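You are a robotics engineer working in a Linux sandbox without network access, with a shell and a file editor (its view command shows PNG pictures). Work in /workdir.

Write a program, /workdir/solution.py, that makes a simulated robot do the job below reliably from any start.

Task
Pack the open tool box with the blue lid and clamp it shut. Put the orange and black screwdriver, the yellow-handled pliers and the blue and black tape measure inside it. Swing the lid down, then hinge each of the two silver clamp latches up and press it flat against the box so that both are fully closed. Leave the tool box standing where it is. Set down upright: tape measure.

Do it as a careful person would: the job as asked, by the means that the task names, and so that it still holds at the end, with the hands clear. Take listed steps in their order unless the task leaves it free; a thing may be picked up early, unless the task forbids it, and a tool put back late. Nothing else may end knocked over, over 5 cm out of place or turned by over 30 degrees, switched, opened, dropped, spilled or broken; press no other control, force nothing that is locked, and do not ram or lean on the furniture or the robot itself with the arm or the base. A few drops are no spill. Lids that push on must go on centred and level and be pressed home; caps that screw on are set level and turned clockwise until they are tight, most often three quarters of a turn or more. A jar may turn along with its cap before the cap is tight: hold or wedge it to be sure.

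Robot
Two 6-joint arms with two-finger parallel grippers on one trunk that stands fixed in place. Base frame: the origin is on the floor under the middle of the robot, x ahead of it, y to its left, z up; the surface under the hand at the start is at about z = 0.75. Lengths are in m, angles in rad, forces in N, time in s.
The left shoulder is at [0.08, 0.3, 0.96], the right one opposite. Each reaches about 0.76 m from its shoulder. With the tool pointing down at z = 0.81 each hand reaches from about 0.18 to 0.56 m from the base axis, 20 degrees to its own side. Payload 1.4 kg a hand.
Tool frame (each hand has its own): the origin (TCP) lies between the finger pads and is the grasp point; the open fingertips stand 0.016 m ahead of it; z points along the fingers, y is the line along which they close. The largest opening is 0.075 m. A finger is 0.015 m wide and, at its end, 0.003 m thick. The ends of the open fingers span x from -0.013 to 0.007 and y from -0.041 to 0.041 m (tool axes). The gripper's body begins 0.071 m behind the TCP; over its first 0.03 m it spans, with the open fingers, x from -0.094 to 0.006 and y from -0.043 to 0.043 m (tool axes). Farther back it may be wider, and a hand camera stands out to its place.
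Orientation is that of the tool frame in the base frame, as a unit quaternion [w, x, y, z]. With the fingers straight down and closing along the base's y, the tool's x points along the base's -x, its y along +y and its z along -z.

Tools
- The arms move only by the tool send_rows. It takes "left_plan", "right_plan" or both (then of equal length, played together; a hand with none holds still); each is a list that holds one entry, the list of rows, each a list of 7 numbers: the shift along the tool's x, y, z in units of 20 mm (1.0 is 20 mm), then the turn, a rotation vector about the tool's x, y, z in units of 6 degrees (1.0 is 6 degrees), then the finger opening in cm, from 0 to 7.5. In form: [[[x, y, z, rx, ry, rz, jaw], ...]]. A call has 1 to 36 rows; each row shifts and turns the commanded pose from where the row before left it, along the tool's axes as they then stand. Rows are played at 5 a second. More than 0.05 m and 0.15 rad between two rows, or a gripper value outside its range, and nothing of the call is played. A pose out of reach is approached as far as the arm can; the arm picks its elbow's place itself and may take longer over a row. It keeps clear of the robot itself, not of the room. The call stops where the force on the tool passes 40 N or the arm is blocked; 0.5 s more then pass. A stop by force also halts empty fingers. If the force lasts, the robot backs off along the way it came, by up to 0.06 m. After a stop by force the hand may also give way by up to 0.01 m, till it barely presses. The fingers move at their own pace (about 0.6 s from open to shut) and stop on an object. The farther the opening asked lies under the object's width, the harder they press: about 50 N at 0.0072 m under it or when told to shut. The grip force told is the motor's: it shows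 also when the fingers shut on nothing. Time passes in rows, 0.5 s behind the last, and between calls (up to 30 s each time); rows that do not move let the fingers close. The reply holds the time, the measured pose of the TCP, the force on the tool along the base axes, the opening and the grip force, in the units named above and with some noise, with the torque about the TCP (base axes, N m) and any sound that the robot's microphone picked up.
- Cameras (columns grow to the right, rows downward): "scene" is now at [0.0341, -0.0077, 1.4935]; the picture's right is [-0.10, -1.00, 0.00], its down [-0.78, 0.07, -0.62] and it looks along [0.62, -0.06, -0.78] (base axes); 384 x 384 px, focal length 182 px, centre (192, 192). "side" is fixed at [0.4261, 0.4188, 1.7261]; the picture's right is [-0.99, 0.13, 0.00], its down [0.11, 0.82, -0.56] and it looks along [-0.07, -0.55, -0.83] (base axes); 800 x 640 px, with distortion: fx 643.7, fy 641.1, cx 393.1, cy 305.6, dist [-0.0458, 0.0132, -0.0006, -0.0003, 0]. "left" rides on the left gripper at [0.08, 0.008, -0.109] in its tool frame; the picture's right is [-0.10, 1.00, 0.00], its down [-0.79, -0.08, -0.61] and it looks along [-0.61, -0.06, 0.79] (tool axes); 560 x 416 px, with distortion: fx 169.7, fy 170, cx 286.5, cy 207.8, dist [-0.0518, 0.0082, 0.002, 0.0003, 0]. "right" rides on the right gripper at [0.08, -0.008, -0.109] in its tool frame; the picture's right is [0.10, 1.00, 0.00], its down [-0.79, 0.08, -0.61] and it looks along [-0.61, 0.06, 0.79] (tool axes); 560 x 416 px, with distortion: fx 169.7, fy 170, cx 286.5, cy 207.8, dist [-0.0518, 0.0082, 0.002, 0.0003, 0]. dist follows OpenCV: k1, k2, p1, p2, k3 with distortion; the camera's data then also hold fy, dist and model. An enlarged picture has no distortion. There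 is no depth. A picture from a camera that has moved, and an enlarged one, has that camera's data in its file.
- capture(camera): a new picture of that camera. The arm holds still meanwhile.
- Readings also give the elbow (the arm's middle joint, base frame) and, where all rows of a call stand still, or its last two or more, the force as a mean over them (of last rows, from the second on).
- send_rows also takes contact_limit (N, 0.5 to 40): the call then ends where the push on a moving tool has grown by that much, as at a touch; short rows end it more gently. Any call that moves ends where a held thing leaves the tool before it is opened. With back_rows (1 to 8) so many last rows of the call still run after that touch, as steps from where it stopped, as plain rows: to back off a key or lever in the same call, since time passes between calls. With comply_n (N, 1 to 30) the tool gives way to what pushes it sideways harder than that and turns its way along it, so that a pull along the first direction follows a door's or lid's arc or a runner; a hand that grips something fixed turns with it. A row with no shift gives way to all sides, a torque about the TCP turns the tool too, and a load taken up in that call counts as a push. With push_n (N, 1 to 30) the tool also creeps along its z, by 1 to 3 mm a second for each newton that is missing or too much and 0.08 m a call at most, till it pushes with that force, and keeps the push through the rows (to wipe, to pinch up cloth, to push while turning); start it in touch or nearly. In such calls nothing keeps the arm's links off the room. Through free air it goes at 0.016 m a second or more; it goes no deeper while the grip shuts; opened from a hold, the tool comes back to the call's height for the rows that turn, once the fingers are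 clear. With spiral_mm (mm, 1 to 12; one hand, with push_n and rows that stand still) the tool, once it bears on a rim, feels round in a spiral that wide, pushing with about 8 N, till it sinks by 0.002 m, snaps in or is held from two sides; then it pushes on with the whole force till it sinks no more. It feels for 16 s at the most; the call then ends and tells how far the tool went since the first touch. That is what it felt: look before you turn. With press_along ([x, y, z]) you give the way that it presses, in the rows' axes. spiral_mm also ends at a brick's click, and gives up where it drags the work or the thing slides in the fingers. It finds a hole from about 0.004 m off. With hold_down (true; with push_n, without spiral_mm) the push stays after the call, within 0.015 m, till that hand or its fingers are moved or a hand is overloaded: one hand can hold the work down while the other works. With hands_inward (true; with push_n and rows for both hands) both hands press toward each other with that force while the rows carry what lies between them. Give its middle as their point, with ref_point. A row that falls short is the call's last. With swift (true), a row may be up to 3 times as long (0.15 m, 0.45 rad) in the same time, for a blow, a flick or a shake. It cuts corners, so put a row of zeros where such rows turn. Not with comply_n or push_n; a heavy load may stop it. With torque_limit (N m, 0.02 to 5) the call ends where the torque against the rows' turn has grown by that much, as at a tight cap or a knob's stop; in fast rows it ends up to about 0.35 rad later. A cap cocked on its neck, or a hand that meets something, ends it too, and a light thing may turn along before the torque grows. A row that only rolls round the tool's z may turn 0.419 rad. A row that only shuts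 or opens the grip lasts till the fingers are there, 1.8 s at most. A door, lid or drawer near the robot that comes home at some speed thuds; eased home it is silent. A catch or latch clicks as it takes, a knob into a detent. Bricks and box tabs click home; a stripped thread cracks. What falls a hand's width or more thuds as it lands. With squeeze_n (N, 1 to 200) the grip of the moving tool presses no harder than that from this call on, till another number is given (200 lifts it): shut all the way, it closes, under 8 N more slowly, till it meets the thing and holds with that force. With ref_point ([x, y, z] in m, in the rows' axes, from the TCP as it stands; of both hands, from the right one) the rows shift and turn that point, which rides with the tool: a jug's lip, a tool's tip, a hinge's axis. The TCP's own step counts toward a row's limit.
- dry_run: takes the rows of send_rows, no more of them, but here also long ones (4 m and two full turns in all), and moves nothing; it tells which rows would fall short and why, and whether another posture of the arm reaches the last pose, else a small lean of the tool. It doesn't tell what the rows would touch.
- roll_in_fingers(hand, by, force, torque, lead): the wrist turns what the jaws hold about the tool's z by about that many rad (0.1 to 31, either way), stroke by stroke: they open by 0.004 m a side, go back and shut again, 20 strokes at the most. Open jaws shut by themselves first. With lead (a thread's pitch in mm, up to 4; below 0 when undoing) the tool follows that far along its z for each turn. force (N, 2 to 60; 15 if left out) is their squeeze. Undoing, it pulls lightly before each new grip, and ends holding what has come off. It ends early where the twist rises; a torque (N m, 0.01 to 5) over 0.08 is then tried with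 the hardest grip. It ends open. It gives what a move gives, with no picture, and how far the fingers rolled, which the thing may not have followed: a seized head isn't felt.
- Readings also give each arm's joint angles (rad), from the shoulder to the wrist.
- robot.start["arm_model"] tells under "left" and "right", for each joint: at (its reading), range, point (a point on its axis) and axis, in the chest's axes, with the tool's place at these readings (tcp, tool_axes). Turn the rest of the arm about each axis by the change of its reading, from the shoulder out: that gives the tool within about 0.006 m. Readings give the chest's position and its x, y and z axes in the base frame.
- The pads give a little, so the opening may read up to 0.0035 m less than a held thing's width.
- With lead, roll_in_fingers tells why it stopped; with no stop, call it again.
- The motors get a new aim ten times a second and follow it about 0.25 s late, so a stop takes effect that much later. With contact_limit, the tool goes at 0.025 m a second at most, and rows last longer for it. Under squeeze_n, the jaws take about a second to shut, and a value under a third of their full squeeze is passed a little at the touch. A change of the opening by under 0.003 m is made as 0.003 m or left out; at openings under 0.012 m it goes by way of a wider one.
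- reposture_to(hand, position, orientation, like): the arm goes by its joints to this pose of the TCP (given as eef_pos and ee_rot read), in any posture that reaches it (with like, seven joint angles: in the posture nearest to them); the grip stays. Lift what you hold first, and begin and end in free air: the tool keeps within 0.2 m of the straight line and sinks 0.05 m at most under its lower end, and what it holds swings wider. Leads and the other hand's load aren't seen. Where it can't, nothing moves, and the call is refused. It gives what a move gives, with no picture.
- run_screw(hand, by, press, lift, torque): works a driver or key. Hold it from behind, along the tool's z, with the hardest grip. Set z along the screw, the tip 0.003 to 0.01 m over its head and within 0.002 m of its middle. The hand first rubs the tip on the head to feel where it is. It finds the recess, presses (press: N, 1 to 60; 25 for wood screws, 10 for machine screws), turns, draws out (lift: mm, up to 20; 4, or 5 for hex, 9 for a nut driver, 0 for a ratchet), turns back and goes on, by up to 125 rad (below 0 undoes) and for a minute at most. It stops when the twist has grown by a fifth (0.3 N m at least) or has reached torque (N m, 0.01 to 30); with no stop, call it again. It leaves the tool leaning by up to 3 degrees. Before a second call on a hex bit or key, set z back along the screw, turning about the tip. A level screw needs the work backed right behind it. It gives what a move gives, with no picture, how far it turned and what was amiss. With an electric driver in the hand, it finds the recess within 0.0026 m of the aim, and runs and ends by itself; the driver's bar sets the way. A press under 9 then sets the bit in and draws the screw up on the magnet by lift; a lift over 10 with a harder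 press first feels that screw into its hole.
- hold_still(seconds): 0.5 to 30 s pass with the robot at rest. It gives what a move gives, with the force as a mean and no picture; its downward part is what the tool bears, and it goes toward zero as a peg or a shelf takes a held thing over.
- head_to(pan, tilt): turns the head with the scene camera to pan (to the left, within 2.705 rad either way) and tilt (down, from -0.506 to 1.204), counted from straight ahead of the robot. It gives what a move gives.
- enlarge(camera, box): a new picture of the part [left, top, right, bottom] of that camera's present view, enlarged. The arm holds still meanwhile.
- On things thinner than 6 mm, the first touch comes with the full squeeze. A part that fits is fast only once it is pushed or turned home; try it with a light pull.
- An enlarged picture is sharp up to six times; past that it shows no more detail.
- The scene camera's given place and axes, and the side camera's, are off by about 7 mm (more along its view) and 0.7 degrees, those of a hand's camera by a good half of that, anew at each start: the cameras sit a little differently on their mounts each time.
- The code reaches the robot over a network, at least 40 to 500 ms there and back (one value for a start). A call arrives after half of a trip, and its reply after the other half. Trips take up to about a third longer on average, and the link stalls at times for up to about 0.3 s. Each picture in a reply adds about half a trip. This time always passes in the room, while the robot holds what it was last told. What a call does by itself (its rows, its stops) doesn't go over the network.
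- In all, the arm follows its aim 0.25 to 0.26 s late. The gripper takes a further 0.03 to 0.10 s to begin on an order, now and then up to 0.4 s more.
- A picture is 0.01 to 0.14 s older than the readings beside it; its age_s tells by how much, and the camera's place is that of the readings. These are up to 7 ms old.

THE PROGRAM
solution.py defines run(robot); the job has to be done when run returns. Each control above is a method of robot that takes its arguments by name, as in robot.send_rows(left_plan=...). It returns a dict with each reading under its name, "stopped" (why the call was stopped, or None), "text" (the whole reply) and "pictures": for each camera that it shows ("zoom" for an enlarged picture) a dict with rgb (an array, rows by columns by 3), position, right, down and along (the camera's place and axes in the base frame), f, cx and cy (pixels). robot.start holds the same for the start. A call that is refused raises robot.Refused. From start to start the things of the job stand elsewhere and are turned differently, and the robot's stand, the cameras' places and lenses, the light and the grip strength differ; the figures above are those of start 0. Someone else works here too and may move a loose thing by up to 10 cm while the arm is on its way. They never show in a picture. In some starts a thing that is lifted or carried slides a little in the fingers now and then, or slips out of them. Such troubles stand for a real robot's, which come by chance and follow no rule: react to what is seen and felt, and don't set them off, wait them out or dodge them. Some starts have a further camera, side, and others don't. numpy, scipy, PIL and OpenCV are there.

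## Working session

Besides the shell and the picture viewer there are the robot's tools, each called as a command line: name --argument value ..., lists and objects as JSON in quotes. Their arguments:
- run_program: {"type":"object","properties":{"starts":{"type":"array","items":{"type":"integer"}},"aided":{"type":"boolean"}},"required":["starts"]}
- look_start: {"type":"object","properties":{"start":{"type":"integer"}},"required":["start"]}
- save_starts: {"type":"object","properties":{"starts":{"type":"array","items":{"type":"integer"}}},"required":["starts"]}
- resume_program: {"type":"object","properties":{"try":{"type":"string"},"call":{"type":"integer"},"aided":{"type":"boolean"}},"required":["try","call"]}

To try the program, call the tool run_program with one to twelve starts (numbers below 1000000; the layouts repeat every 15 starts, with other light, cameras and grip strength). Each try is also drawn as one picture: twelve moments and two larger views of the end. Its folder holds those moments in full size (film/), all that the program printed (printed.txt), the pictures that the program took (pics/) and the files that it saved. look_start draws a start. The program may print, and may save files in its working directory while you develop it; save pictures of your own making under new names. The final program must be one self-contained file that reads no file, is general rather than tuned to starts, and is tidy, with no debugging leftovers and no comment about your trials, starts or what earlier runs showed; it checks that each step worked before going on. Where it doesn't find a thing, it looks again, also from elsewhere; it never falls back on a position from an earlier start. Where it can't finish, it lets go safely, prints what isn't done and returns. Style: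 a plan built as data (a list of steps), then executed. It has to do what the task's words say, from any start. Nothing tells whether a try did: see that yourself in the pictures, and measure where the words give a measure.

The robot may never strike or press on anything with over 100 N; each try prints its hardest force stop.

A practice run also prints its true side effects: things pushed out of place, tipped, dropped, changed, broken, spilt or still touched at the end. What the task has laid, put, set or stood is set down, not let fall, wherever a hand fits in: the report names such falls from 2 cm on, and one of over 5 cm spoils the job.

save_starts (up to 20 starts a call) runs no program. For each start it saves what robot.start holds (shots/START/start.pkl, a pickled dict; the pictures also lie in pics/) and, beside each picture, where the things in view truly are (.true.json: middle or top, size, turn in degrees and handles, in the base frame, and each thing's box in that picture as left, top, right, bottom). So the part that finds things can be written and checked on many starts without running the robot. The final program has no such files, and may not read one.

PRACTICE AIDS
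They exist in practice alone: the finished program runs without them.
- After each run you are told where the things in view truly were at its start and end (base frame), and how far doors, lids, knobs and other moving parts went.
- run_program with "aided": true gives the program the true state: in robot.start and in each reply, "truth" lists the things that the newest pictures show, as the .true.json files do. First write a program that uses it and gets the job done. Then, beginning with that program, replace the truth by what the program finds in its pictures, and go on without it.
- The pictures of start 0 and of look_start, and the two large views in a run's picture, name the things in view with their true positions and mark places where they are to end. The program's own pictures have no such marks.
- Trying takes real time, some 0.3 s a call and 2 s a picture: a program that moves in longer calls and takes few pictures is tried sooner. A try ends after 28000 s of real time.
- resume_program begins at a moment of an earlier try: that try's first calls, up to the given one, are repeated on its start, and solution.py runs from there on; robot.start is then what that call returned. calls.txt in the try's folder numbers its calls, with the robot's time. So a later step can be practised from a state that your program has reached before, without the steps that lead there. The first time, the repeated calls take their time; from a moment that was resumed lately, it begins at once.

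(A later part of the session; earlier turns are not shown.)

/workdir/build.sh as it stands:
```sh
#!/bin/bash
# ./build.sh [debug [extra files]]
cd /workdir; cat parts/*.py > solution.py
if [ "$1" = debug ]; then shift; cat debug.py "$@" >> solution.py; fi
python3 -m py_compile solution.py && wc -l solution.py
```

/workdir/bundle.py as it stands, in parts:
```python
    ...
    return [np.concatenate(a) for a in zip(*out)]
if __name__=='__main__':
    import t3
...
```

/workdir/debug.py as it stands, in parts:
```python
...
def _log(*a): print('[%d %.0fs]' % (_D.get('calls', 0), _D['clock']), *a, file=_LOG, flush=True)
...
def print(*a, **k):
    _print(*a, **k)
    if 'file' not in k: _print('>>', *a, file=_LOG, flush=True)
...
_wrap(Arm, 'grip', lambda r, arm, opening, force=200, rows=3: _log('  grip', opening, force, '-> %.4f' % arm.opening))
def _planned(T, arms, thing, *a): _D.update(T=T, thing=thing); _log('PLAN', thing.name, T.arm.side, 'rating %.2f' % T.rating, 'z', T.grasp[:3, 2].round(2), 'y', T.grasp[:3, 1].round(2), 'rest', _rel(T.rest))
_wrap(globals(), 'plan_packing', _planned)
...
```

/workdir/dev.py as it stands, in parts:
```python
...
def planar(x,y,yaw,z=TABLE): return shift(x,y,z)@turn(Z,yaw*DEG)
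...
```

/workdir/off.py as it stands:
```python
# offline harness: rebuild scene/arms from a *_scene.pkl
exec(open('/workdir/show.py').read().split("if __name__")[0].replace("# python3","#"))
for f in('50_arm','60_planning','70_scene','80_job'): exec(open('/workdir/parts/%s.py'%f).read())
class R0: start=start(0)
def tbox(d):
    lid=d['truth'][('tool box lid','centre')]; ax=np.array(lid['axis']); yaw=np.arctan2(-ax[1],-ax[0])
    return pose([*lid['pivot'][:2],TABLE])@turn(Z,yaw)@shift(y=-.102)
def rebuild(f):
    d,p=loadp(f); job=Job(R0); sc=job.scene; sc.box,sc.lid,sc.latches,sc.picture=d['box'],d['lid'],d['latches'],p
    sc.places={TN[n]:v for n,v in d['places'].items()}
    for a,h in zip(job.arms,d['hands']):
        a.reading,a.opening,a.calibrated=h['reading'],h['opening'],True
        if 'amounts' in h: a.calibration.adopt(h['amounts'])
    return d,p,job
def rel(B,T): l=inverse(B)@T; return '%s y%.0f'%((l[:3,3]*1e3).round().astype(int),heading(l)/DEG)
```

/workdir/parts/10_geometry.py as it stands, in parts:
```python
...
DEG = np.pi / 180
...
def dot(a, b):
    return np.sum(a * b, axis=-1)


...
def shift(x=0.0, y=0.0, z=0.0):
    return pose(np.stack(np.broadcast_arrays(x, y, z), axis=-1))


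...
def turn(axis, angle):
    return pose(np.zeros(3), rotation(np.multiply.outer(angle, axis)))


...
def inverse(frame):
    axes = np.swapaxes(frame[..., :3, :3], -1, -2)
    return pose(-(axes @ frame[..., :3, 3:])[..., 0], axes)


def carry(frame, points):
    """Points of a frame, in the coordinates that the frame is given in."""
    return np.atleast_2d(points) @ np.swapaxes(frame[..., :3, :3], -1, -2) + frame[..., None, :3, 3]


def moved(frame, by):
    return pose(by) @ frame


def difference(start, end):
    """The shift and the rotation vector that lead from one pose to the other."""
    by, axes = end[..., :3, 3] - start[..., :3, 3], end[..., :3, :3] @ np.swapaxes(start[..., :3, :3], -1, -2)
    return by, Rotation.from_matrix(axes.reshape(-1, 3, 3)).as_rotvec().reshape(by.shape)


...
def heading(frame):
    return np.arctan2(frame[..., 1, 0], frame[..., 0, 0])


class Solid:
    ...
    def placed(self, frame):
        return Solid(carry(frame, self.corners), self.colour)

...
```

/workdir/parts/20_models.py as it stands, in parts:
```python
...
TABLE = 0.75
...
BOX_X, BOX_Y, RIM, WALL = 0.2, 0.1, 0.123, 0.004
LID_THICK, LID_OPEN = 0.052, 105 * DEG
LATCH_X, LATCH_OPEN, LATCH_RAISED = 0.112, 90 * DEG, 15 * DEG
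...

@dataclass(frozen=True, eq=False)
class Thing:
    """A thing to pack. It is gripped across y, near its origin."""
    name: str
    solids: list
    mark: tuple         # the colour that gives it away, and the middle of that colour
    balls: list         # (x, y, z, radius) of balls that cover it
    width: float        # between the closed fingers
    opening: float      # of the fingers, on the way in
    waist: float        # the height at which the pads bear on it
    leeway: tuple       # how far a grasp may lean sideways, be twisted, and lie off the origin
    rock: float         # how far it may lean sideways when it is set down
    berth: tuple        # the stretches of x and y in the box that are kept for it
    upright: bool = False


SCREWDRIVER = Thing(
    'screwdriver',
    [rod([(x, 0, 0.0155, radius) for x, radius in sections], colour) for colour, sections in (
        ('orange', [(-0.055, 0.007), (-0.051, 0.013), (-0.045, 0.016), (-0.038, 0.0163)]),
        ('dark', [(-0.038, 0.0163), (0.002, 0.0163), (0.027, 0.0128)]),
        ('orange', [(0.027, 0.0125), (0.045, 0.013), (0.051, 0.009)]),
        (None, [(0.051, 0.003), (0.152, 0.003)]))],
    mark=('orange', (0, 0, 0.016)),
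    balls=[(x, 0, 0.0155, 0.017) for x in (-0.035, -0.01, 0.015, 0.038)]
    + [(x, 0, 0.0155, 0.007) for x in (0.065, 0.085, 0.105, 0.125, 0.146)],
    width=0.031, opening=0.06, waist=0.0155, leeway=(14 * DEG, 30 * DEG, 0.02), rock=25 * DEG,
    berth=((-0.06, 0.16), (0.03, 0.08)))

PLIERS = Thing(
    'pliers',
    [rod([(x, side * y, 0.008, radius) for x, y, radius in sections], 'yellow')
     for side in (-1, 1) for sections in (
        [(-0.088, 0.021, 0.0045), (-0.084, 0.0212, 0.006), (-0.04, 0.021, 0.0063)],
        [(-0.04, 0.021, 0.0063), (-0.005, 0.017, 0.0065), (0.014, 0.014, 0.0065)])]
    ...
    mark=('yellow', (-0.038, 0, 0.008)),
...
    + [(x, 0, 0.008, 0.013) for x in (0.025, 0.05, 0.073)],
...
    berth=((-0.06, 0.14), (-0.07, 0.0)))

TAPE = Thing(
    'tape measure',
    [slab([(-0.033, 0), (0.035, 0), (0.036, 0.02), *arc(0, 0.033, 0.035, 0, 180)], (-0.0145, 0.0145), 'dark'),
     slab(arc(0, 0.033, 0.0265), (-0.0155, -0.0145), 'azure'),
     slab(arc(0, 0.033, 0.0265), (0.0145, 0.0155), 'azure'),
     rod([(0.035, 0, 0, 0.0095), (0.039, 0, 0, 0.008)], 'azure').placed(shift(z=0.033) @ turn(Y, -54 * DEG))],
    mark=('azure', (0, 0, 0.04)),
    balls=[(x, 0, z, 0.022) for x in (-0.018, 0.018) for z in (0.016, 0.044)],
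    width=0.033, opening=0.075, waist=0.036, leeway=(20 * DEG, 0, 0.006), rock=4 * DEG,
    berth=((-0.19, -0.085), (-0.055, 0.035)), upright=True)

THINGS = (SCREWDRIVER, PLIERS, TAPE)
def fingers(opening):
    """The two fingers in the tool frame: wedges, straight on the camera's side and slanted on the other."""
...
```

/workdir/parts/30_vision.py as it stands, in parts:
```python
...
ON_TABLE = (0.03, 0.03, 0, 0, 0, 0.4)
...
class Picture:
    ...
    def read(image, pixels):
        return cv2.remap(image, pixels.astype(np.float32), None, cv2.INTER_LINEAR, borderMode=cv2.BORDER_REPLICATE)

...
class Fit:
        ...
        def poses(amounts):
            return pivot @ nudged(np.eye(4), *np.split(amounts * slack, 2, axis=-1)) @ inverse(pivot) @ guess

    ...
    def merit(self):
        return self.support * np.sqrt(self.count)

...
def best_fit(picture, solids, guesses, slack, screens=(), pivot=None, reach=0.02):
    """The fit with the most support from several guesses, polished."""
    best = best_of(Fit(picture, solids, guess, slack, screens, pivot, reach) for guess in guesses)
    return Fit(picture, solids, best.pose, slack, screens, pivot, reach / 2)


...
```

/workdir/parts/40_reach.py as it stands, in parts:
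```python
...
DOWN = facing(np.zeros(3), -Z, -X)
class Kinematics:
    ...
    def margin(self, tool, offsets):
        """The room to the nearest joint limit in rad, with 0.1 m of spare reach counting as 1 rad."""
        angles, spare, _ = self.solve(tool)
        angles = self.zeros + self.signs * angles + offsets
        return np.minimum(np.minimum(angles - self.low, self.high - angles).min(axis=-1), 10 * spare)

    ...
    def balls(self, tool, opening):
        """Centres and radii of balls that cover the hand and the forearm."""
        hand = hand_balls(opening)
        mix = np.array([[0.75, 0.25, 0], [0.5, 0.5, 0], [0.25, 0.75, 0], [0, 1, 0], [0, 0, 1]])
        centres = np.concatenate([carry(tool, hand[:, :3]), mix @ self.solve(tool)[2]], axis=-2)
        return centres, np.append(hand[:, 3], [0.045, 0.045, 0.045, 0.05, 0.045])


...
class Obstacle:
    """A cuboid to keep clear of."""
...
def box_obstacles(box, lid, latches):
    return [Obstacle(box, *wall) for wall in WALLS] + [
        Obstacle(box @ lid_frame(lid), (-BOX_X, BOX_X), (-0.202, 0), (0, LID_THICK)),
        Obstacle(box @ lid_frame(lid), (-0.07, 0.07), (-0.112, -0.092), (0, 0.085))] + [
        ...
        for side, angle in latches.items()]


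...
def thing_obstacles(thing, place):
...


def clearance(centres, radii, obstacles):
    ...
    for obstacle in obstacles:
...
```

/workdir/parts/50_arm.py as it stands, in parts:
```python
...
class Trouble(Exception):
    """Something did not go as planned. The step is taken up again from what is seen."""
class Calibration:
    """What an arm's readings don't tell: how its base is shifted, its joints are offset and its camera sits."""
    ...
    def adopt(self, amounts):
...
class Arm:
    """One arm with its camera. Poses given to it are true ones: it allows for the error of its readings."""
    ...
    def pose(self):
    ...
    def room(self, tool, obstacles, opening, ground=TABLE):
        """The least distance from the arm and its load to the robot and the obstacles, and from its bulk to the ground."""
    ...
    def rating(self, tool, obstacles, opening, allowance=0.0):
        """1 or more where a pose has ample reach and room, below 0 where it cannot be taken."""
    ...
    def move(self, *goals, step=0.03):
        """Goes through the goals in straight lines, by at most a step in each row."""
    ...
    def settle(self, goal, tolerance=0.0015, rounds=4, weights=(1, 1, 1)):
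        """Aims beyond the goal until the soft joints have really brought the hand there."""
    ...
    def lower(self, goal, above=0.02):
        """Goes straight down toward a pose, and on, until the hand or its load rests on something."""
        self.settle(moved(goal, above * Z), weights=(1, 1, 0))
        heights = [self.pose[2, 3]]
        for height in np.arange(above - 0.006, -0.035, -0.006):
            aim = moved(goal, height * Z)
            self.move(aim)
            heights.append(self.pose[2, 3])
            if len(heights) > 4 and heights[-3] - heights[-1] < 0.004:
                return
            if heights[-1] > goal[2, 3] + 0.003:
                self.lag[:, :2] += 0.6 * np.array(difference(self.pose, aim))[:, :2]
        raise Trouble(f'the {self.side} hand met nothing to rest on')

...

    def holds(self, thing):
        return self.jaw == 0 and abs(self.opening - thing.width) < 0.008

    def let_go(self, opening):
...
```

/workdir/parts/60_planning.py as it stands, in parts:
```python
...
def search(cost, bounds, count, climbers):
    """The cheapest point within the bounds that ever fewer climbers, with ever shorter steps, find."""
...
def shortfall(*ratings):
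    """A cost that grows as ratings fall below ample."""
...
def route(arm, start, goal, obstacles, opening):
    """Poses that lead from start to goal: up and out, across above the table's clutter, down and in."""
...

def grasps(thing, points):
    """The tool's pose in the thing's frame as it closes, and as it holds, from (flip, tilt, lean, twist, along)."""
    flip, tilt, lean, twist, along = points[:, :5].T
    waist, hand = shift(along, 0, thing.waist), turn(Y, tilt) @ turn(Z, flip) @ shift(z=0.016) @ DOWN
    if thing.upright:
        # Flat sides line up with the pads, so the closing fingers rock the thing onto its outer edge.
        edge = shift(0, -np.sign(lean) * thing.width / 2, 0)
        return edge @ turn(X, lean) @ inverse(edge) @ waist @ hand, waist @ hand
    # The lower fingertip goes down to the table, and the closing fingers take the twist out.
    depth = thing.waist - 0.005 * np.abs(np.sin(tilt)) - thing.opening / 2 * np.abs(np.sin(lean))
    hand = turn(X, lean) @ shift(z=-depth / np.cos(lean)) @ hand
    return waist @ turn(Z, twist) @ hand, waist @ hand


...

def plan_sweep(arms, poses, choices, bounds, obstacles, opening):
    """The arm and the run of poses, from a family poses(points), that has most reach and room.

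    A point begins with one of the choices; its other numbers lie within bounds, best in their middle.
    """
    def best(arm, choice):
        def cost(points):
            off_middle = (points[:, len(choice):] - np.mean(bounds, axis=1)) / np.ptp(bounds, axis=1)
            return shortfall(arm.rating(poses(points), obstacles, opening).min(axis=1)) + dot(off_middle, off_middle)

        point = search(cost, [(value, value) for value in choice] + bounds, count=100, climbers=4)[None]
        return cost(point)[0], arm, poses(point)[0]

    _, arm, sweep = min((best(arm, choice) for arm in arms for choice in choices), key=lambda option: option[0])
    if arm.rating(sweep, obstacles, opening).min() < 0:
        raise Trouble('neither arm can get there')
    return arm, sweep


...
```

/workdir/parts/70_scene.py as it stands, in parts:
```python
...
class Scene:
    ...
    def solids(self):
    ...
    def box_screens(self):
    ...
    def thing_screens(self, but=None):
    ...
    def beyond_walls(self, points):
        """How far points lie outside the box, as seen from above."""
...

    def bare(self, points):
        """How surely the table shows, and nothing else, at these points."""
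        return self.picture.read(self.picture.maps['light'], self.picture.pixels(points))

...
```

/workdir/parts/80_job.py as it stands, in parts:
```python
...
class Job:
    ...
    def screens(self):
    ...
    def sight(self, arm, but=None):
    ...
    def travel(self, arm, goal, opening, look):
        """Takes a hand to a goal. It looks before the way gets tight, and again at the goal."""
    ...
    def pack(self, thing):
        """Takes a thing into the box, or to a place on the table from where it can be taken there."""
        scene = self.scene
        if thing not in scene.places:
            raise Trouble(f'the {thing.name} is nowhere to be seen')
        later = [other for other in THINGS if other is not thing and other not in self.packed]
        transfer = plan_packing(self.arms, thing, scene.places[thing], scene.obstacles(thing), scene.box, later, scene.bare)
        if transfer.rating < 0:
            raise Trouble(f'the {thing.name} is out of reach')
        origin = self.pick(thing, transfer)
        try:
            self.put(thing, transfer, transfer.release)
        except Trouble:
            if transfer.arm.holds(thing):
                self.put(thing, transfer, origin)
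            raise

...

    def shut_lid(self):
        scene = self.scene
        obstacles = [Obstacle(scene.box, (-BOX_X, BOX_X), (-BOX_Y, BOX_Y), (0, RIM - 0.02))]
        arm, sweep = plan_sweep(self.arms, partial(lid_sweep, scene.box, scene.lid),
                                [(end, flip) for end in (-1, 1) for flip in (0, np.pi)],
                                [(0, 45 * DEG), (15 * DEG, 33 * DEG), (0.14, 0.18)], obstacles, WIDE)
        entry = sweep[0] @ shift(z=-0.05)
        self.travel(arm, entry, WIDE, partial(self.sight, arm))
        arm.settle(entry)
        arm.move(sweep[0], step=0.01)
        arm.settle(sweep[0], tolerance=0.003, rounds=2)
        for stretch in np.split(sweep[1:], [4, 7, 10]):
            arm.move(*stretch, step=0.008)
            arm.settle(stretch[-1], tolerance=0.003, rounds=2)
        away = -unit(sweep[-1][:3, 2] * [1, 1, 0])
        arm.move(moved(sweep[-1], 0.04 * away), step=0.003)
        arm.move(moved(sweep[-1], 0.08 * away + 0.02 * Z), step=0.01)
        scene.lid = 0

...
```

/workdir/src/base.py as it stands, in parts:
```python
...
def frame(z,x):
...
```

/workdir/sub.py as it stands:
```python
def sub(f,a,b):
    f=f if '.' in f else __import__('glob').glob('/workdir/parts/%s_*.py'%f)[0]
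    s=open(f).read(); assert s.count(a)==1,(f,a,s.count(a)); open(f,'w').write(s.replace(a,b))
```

```bash
cd /workdir; python3 - <<'E'
from sub import sub
s=open('parts/20_models.py').read()
a=s.index("@dataclass(frozen=True, eq=False)\nclass Thing"); b=s.index("SCREWDRIVER = Thing")
s=s[:a]+'''@dataclass(frozen=True, eq=False)
class Grip:
    """A place on a thing for the fingers."""
    spot: np.ndarray    # the pose between the pads, which close along its y
    width: float        # between the closed fingers
    opening: float      # of the fingers, on the way in
    leeway: tuple       # how far the hand may lean sideways, be twisted, and lie off the spot
    rock: float         # how far the thing may lean sideways as it is set down
    drawback: float = 0.0

    @property
    def loose(self):
        return min(self.width + 0.018, self.opening)


@dataclass(frozen=True, eq=False)
class Thing:
    name: str
    solids: list
    mark: tuple         # the colour that gives it away, and the middle of that colour
    balls: np.ndarray   # rows of (x, y, z, radius) of balls that cover it
    grips: list
    berth: tuple        # the stretches of x and y in the box that are kept for it
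    upright: bool = False


'''+s[b:]
open('parts/20_models.py','w').write(s)
sub('20','''    balls=[(x, 0, 0.0155, 0.017) for x in (-0.035, -0.01, 0.015, 0.038)]
    + [(x, 0, 0.0155, 0.007) for x in (0.065, 0.085, 0.105, 0.125, 0.146)],
    width=0.031, opening=0.06, waist=0.0155, leeway=(14 * DEG, 30 * DEG, 0.02), rock=25 * DEG,
''','''    balls=np.array([(x, 0, 0.0155, 0.017) for x in (-0.038, -0.012, 0.014, 0.038)]
                   + [(x, 0, 0.0155, 0.007) for x in (0.065, 0.085, 0.105, 0.125, 0.146)]),
    grips=[Grip(shift(z=0.0155), 0.031, 0.06, (16 * DEG, 30 * DEG, 0.02), 25 * DEG)],
''')
sub('20','''    balls=[(x, y, 0.008, 0.009) for x in (-0.08, -0.06, -0.04, -0.02, 0) for y in (-0.019, 0.019)]
    + [(x, 0, 0.008, 0.013) for x in (0.025, 0.05, 0.073)],
    width=0.047, opening=0.07, waist=0.008, leeway=(4 * DEG, 12 * DEG, 0.006), rock=14 * DEG,
''','''    balls=np.array([(x, y, 0.008, 0.009) for x in (-0.08, -0.06, -0.04, -0.02, 0) for y in (-0.019, 0.019)]
                   + [(x, 0, 0.008, 0.013) for x in (0.025, 0.05, 0.073)]),
    grips=[Grip(shift(z=0.008), 0.047, 0.07, (4 * DEG, 12 * DEG, 0.006), 14 * DEG)]
    + [Grip(shift(-0.015, side * 0.018, 0.008) @ turn(Z, -side * 6.5 * DEG), 0.013, 0.028,
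            (20 * DEG, 10 * DEG, 0.006), 14 * DEG, drawback=0.4) for side in (-1, 1)],
''')
sub('20','''    balls=[(x, 0, z, 0.022) for x in (-0.018, 0.018) for z in (0.016, 0.044)],
    width=0.033, opening=0.075, waist=0.036, leeway=(20 * DEG, 0, 0.006), rock=4 * DEG,
''','''    balls=np.array([(x, 0, z, 0.022) for x in (-0.018, 0.018) for z in (0.016, 0.044)]),
    grips=[Grip(shift(z=0.036), 0.033, 0.075, (20 * DEG, 0, 0.006), 4 * DEG)],
''')
s=open('parts/60_planning.py').read()
a=s.index("def grasps("); b=s.index("def plan_sweep")
s=s[:a]+'''def grasps(thing, grip, points):
    """The tool's pose in the thing's frame as it closes, and as it holds, from (flip, tilt, lean, twist, along)."""
    flip, tilt, lean, twist, along = points[:, :5].T
    spot, hand = grip.spot @ shift(along), turn(Y, tilt) @ turn(Z, flip) @ shift(z=0.016) @ DOWN
    if thing.upright:
        # Flat sides line up with the pads, so the closing fingers rock the thing onto its outer edge.
        edge = shift(y=-np.sign(lean) * grip.width / 2)
        return edge @ turn(X, lean) @ inverse(edge) @ spot @ hand, spot @ hand
    # The lower fingertip goes down to the table, and the closing fingers take the twist out.
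    depth = grip.spot[2, 3] - 0.005 * np.abs(np.sin(tilt)) - grip.opening / 2 * np.abs(np.sin(lean))
    hand = turn(X, lean) @ shift(z=-depth / np.cos(lean)) @ hand
    return spot @ turn(Z, twist) @ hand, spot @ hand


@dataclass
class Transfer:
    """A way to move a thing: the grasp in its frame, and where it is to rest and the tool to be for that."""
    thing: Thing
    grip: Grip
    arm: Arm
    grasp: np.ndarray
    held: np.ndarray
    rest: np.ndarray
    release: np.ndarray
    rating: float
    cost: float


def plan_transfer(thing, grip, arm, flip, place, obstacles, area, bounds, merit):
    """The best grasp of a thing at its place, together with a resting pose within bounds in the area's frame.

    Without a place, any grasp will do. merit(rests) gives a further rating and a cost of resting poses.
    """
    limits = np.array([(flip, flip), (-45 * DEG, 45 * DEG), *((-most, most) for most in grip.leeway),
                       *bounds, (-4, 4), (-grip.rock, grip.rock)])
    dislikes = np.array([0, 0.12, 0.1, 0.25, 0.1, 0, 0, 0, 0.05]) / (limits[:, 1] ** 2 + 1e-12)

    def judge(points):
        grasp, held = grasps(thing, grip, points)
        x, y, yaw, rock = points[:, 5:].T
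        rest = area @ shift(x, y) @ turn(Z, yaw)
        release = rest @ grip.spot @ turn(X, rock) @ inverse(grip.spot) @ held
        rest_rating, rest_cost = merit(rest)
        ratings = [arm.rating(release, obstacles, grip.loose),
                   arm.margin(moved(release, 0.12 * Z)) / 0.25 + 0.7,
                   clearance(carry(rest, thing.balls[:, :3]), thing.balls[:, 3], obstacles) / 0.015, rest_rating]
        if place is not None:
            ratings.append(arm.rating(place @ grasp, obstacles, grip.opening, 0.01 * thing.upright))
        cost = shortfall(*ratings) + points ** 2 @ dislikes + rest_cost + grip.drawback
        return grasp, held, rest, release, np.min(ratings, axis=0), cost

    best = search(lambda points: judge(points)[-1], limits, count=3000, climbers=50)
    return Transfer(thing, grip, arm, *(value[0] for value in judge(best[None])))


def plan_packing(arms, thing, place, obstacles, box, later, bare):
    """A transfer into the box or, where no grasp serves both ends, to the table for a better grasp.

    later: the things whose berths are to stay free. bare(points) tells where the table is free.
    """
    reserved = [Obstacle(box, *other.berth, (-RIM, RIM)) for other in later]

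    def options(start, area, bounds, merit):
        transfers = [plan_transfer(thing, grip, arm, flip, start, obstacles, area, bounds, merit)
                     for grip in thing.grips for arm in arms for flip in (0, np.pi)]
        return sorted(transfers, key=lambda transfer: transfer.cost)

    def in_box(rest):
        centres = carry(rest, thing.balls[:, :3])
        off_berth = (centres.mean(axis=1) - carry(box, [*np.mean(thing.berth, axis=1), 0]))[:, :2]
        return 1.2 + clearance(centres, thing.balls[:, 3], reserved) / 0.02, 40 * dot(off_berth, off_berth)

    floor, inside = box @ shift(z=WALL), [(-BOX_X, BOX_X), (-BOX_Y, BOX_Y)]
    direct = options(place, floor, inside, in_box)[0]
    if direct.rating > 0.7:
        return direct
    sequels = options(None, floor, inside, in_box)[:3]

    def on_table(rest):
        onward = [np.minimum(sequel.rating, sequel.arm.rating(rest @ sequel.grasp, obstacles, sequel.grip.opening))
                  - (sequel.cost - sequels[0].cost) for sequel in sequels]
        covered = 1 - bare(carry(rest, thing.balls[:, :3] * [1.2, 2, 0]))
        return np.minimum(np.max(onward, axis=0), 2 - 8 * covered.mean(axis=1)), 0

    staged = options(place, box, [(-0.26, 0.12), (-0.32, -0.13)], on_table)[0]
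    return staged if staged.rating > direct.rating + 0.15 else direct


'''+s[b:]
open('parts/60_planning.py','w').write(s)
s=open('parts/80_job.py').read()
a=s.index("        origin = self.pick("); b=s.index("    def shut_lid")
s=s[:a]+'''        origin = self.pick(transfer)
        try:
            self.put(transfer, transfer.release)
        except Trouble:
            if transfer.arm.holds(transfer.grip):
                self.put(transfer, origin)
            raise

    def pick(self, transfer):
        """Grips a thing and lifts it a little. Gives the pose at which the hand could set it down again."""
        thing, grip, arm, places = transfer.thing, transfer.grip, transfer.arm, self.scene.places
        planned = places[thing]

        def look():
            picture = self.sight(arm)
            guesses = moved(places[thing], 0.012 * np.array([0 * X, X, -X, Y, -Y]))
            fit = best_fit(picture, thing.solids, guesses, ON_TABLE, arm.screens() + self.scene.box_screens(), reach=0.012)
            by, spin = difference(planned, fit.pose)
            if fit.support < 0.35 or np.linalg.norm(by) > 0.03 or np.linalg.norm(spin) > 15 * DEG:
                raise Trouble(f'the {thing.name} is not where it was')
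            places[thing] = fit.pose

        arm.jaw = grip.opening
        self.travel(arm, moved(planned @ transfer.grasp, 0.045 * Z), grip.opening, look)
        place = places.pop(thing)
        grasp = place @ transfer.grasp
        if thing.upright:
            arm.settle(moved(grasp, 0.04 * Z))
            arm.move(grasp, step=0.008)
            arm.settle(grasp)
        else:
            arm.lower(grasp)
        arm.load = np.column_stack([carry(inverse(transfer.held), thing.balls[:, :3]), thing.balls[:, 3]])
        arm.grip(0, force=12, rows=6)
        arm.grip(0)
        if not arm.holds(grip):
            arm.let_go(grip.opening)
            raise Trouble(f'the fingers missed the {thing.name}')
        arm.move(moved(grasp, 0.03 * Z), step=0.008)
        return place @ transfer.held if thing.upright else grasp

    def put(self, transfer, release):
        thing, grip, arm = transfer.thing, transfer.grip, transfer.arm

        def look():
            held = [solid.placed(arm.pose @ inverse(transfer.held)) for solid in thing.solids]
            arm.sight(self.scene.solids(), self.scene.box, self.scene.thing_screens() + held)
            if not arm.holds(grip):
                raise Trouble(f'the {thing.name} has slipped out of the fingers')

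        self.travel(arm, moved(release, 0.03 * Z), grip.width, look)
        arm.lower(release)
        if arm.pose[2, 3] > release[2, 3] + 0.015:
            raise Trouble(f'the {thing.name} does not get down to its place')
        place = arm.pose @ inverse(transfer.held)
        self.scene.places[thing] = self.scene.resting(place)
        arm.let_go(grip.loose)

'''+s[b:]
open('parts/80_job.py','w').write(s)
sub('70','''    def bare(self''','''    def resting(self, place):
        """The pose that a thing comes to rest in, on the table or the box's floor, from a pose just above."""
        ground = TABLE + WALL * (self.beyond_walls(place[:3, 3]) < 0)
        return shift(*place[:2, 3], ground) @ turn(Z, heading(place))

    def bare(self''')
sub('50','''    def holds(self, thing):
        return self.jaw == 0 and abs(self.opening - thing.width) < 0.008
''','''    def holds(self, grip):
        return self.jaw == 0 and abs(self.opening - grip.width) < 0.006
''')
sub('50','''heights[-3] - heights[-1] < 0.004:
                return
''','''heights[-3] - heights[-1] < 0.004:
                self.move(moved(aim, 0.005 * Z))
                return
''')
sub('debug.py',"_log('PLAN', thing.name, T.arm.side,","_log('PLAN', thing.name, 'grip', thing.grips.index(T.grip), T.arm.side,")
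E
cat > t.py <<'E'
# python3 t.py layout[:j4deg] ...   offline planner test on nominal places
from off import *
rel0={SCREWDRIVER:shift(-.231,-.15)@turn(Z,-np.pi/2),PLIERS:shift(-.231,.194)@turn(Z,-np.pi/2),TAPE:shift(-.231,0)@turn(Z,-np.pi/2)}
def mkarms(j4=0,j6=0):
    arms=[Arm(R0,s) for s in('left','right')]
    for a in arms:
        a.calibrated=True; a.calibration.adopt(np.r_[.0037*j4,0,0,0,0,0,j4*DEG,0,j6*DEG,np.zeros(6)]/Calibration.SPREAD)
    return arms
def bare(B): return lambda p:(carry(inverse(B),p.reshape(-1,3))[:,0].reshape(p.shape[:-1])>-.33)*(p[...,0]>.13)*1.
def trial(arms,B,places,tag,things=THINGS,routes=True):
    for th in things:
      for n in range(3):
        obs=box_obstacles(B,LID_OPEN,{-1:LATCH_OPEN,1:LATCH_OPEN})+[o for t,p in places.items() if t is not th for o in thing_obstacles(t,p)]
        t0=time.time(); T=plan_packing(arms,th,places[th],obs,B,THINGS[THINGS.index(th)+1:],bare(B)); a=T.arm
        o='%s %s g%d %s r %.2f c %.2f z %s y %s rest %s %.0fs'%(tag,th.name[:4],th.grips.index(T.grip),a.side,T.rating,T.cost,T.grasp[:3,2].round(2),T.grasp[:3,1].round(2),rel(B,T.rest),time.time()-t0)
        for nm,p,q,w in(('in',a.rest,moved(places[th]@T.grasp,.045*Z),T.grip.opening),('carry',moved(places[th]@T.grasp,.025*Z),moved(T.release,.03*Z),T.grip.width),('out',moved(T.release,.04*Z),a.rest,T.grip.loose))[:3*routes]:
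            b=th.balls; a.load=np.c_[carry(inverse(T.held),b[:,:3]),b[:,3]] if nm=='carry' else np.zeros((0,4))
            try: path=route(a,p,q,obs,w); o+=' | m%.2f r%.0f'%(a.margin(path).min(),1e3*a.room(path,obs,w).min())
            except Trouble as e: o+=' | '+nm+' FAIL'
        print(o,flush=True); places[th]=T.rest
        if T.rest[2,3]>.752 or T.rating<0: break
if __name__=='__main__':
  for arg in sys.argv[1:]:
    s,j4=(list(map(int,arg.split(':')))+[0])[:2]; B=planar(*LAY[s],-45)
    trial(mkarms(j4),B,{t:B@r for t,r in rel0.items()},arg)
E
export OMP_NUM_THREADS=1 OPENBLAS_NUM_THREADS=1; (python3 t.py 5:-6 3:-6 1:0 0:-5 > /tmp/a.txt &  python3 t.py 6:6 6:-5 0:5 5:5 > /tmp/b.txt; wait); cat /tmp/a.txt /tmp/b.txt
```

```text
5:-6 scre g0 right r 1.29 c 0.30 z [-0.7  -0.13 -0.71] y [ 0.03 -0.99  0.15] rest [70 36  4] y175 1s | m0.29 r35 | m0.32 r22 | m0.27 r30
5:-6 plie g1 left r 1.08 c 0.57 z [-0.29  0.19 -0.94] y [ 0.11 -0.97 -0.23] rest [-255 -248    0] y151 5s | m0.26 r12 | m0.40 r26 | m0.27 r56
5:-6 plie g2 right r 1.03 c 0.67 z [ 0.51 -0.   -0.86] y [-0.13 -0.99 -0.08] rest [ 32 -33   4] y-0 1s | m0.27 r41 | m0.24 r16 | m0.25 r18
5:-6 tape g0 right r 0.89 c 0.71 z [-0.38  0.32 -0.87] y [-0.   -0.94 -0.34] rest [-118  -21    4] y-108 0s | m0.28 r6 | m0.40 r23 | m0.27 r31
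3:-6 scre g0 right r 0.85 c 0.96 z [-0.63 -0.1  -0.77] y [-0.04 -0.98  0.17] rest [25 39  4] y176 0s | m0.27 r35 | m0.21 r20 | m0.22 r27
3:-6 plie g1 left r 0.64 c 1.02 z [-0.32  0.14 -0.94] y [ 0.11 -0.98 -0.18] rest [-197 -281    0] y168 5s | m0.28 r11 | m0.45 r24 | m0.26 r47
3:-6 plie g2 right r 0.66 c 1.79 z [ 0.39  0.3  -0.87] y [ 0.04 -0.95 -0.31] rest [ 10 -24   4] y-2 6s | m0.27 r61 | m0.16 r11 | m0.22 r14
3:-6 tape g0 left r 0.76 c 1.15 z [-0.41  0.31 -0.86] y [-0.   -0.94 -0.34] rest [-133  -26    4] y-179 0s | m0.23 r6 | m0.21 r23 | m0.27 r29
1:0 scre g0 right r 1.37 c 0.16 z [-0.6  -0.1  -0.79] y [ 0.1  -0.99  0.05] rest [105  39   4] y176 1s | m0.38 r21 | m0.34 r23 | m0.36 r31
1:0 plie g1 left r 1.16 c 0.47 z [-0.07  0.09 -0.99] y [ 0.1  -0.99 -0.1 ] rest [-228 -252    0] y163 6s | m0.29 r21 | m0.41 r32 | m0.38 r40
1:0 plie g0 right r 1.03 c 0.42 z [ 0.32 -0.08 -0.94] y [-0.06 -1.    0.07] rest [ 13 -14   4] y-3 2s | m0.32 r26 | m0.23 r20 | m0.23 r19
1:0 tape g0 right r 1.04 c 0.29 z [-0.26  0.33 -0.91] y [-0.   -0.94 -0.34] rest [-122  -33    4] y-92 1s | m0.17 r6 | m0.29 r23 | m0.38 r33
0:-5 scre g0 right r 1.21 c 0.30 z [-0.65 -0.3  -0.7 ] y [ 0.28 -0.95  0.15] rest [107  29   4] y171 1s | m0.30 r11 | m0.43 r16 | m0.28 r31
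0:-5 plie g2 left r 1.13 c 0.53 z [-0.18  0.24 -0.96] y [-0.13 -0.97 -0.21] rest [-260 -148    0] y151 6s | m0.29 r9 | m0.41 r22 | m0.28 r29
0:-5 plie g0 right r 1.03 c 0.30 z [-0.32  0.04 -0.95] y [0.1  0.99 0.  ] rest [  3 -21   4] y163 2s | m0.28 r13 | m0.32 r23 | m0.28 r19
0:-5 tape g0 right r 1.06 c 0.26 z [-0.15  0.34 -0.93] y [-0.   -0.94 -0.34] rest [-138  -23    4] y-157 1s | m0.28 r6 | m0.32 r19 | m0.23 r30
6:6 scre g0 right r 0.57 c 1.06 z [-0.58 -0.4  -0.71] y [ 0.44 -0.89  0.14] rest [114  29   4] y178 2s | m0.20 r-0 | m0.31 r10 | m0.48 r32
6:6 plie g1 right r 0.79 c 1.28 z [-0.58  0.3  -0.76] y [-0.04 -0.94 -0.34] rest [ 21 -42   4] y177 2s | m0.16 r25 | m0.25 r23 | m0.48 r31
6:6 tape g0 right r 1.07 c 0.22 z [-0.02  0.34 -0.94] y [-0.   -0.94 -0.34] rest [-134  -10    4] y-173 1s | m0.47 r6 | m0.29 r22 | m0.47 r34
6:-5 scre g0 right r 0.61 c 1.00 z [-0.59 -0.4  -0.7 ] y [ 0.45 -0.89  0.12] rest [93 26  4] y173 2s | m0.30 r1 | m0.41 r10 | m0.28 r33
6:-5 plie g2 left r 0.84 c 1.21 z [-0.15  0.34 -0.93] y [-0.19 -0.93 -0.31] rest [-213 -180    0] y153 6s | m0.33 r11 | m0.41 r13 | m0.22 r26
6:-5 plie g2 right r 1.23 c 0.56 z [ 0.46  0.02 -0.89] y [-0.12 -0.99 -0.09] rest [ 31 -32   4] y-2 2s | m0.23 r19 | m0.21 r19 | m0.28 r22
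6:-5 tape g0 right r 1.07 c 0.22 z [-0.09  0.34 -0.94] y [-0.   -0.94 -0.34] rest [-134  -15    4] y-171 1s | m0.27 r6 | m0.29 r22 | m0.25 r33
0:5 scre g0 right r 1.06 c 0.42 z [-0.57 -0.36 -0.74] y [ 0.31 -0.93  0.21] rest [115  42   4] y-171 1s | m0.33 r14 | m0.36 r20 | m0.46 r35
0:5 plie g1 right r 0.87 c 1.18 z [-0.56  0.31 -0.77] y [-0.05 -0.94 -0.34] rest [ 31 -44   4] y178 1s | m0.18 r27 | m0.27 r22 | m0.46 r30
0:5 tape g0 right r 1.07 c 0.21 z [-0.01  0.34 -0.94] y [-0.   -0.94 -0.34] rest [-135   -5    4] y170 1s | m0.45 r6 | m0.32 r21 | m0.36 r33
5:5 scre g0 right r 1.37 c 0.15 z [-0.61 -0.04 -0.79] y [-0.04 -1.    0.08] rest [98 28  4] y174 1s | m0.47 r34 | m0.33 r22 | m0.35 r31
5:5 plie g1 left r 1.28 c 0.43 z [-0.16  0.11 -0.98] y [ 0.11 -0.98 -0.13] rest [-259 -266    0] y163 6s | m0.28 r23 | m0.39 r28 | m0.46 r38
5:5 plie g2 right r 1.21 c 0.54 z [ 0.4   0.08 -0.91] y [-0.14 -0.98 -0.15] rest [ 35 -31   4] y-6 2s | m0.32 r47 | m0.23 r18 | m0.37 r21
5:5 tape g0 right r 1.04 c 0.28 z [-0.25  0.33 -0.91] y [-0.   -0.94 -0.34] rest [-120  -32    4] y-90 1s | m0.33 r6 | m0.45 r23 | m0.43 r33
```

```bash
cd /workdir; ./build.sh debug
```

```text
1453 solution.py
```

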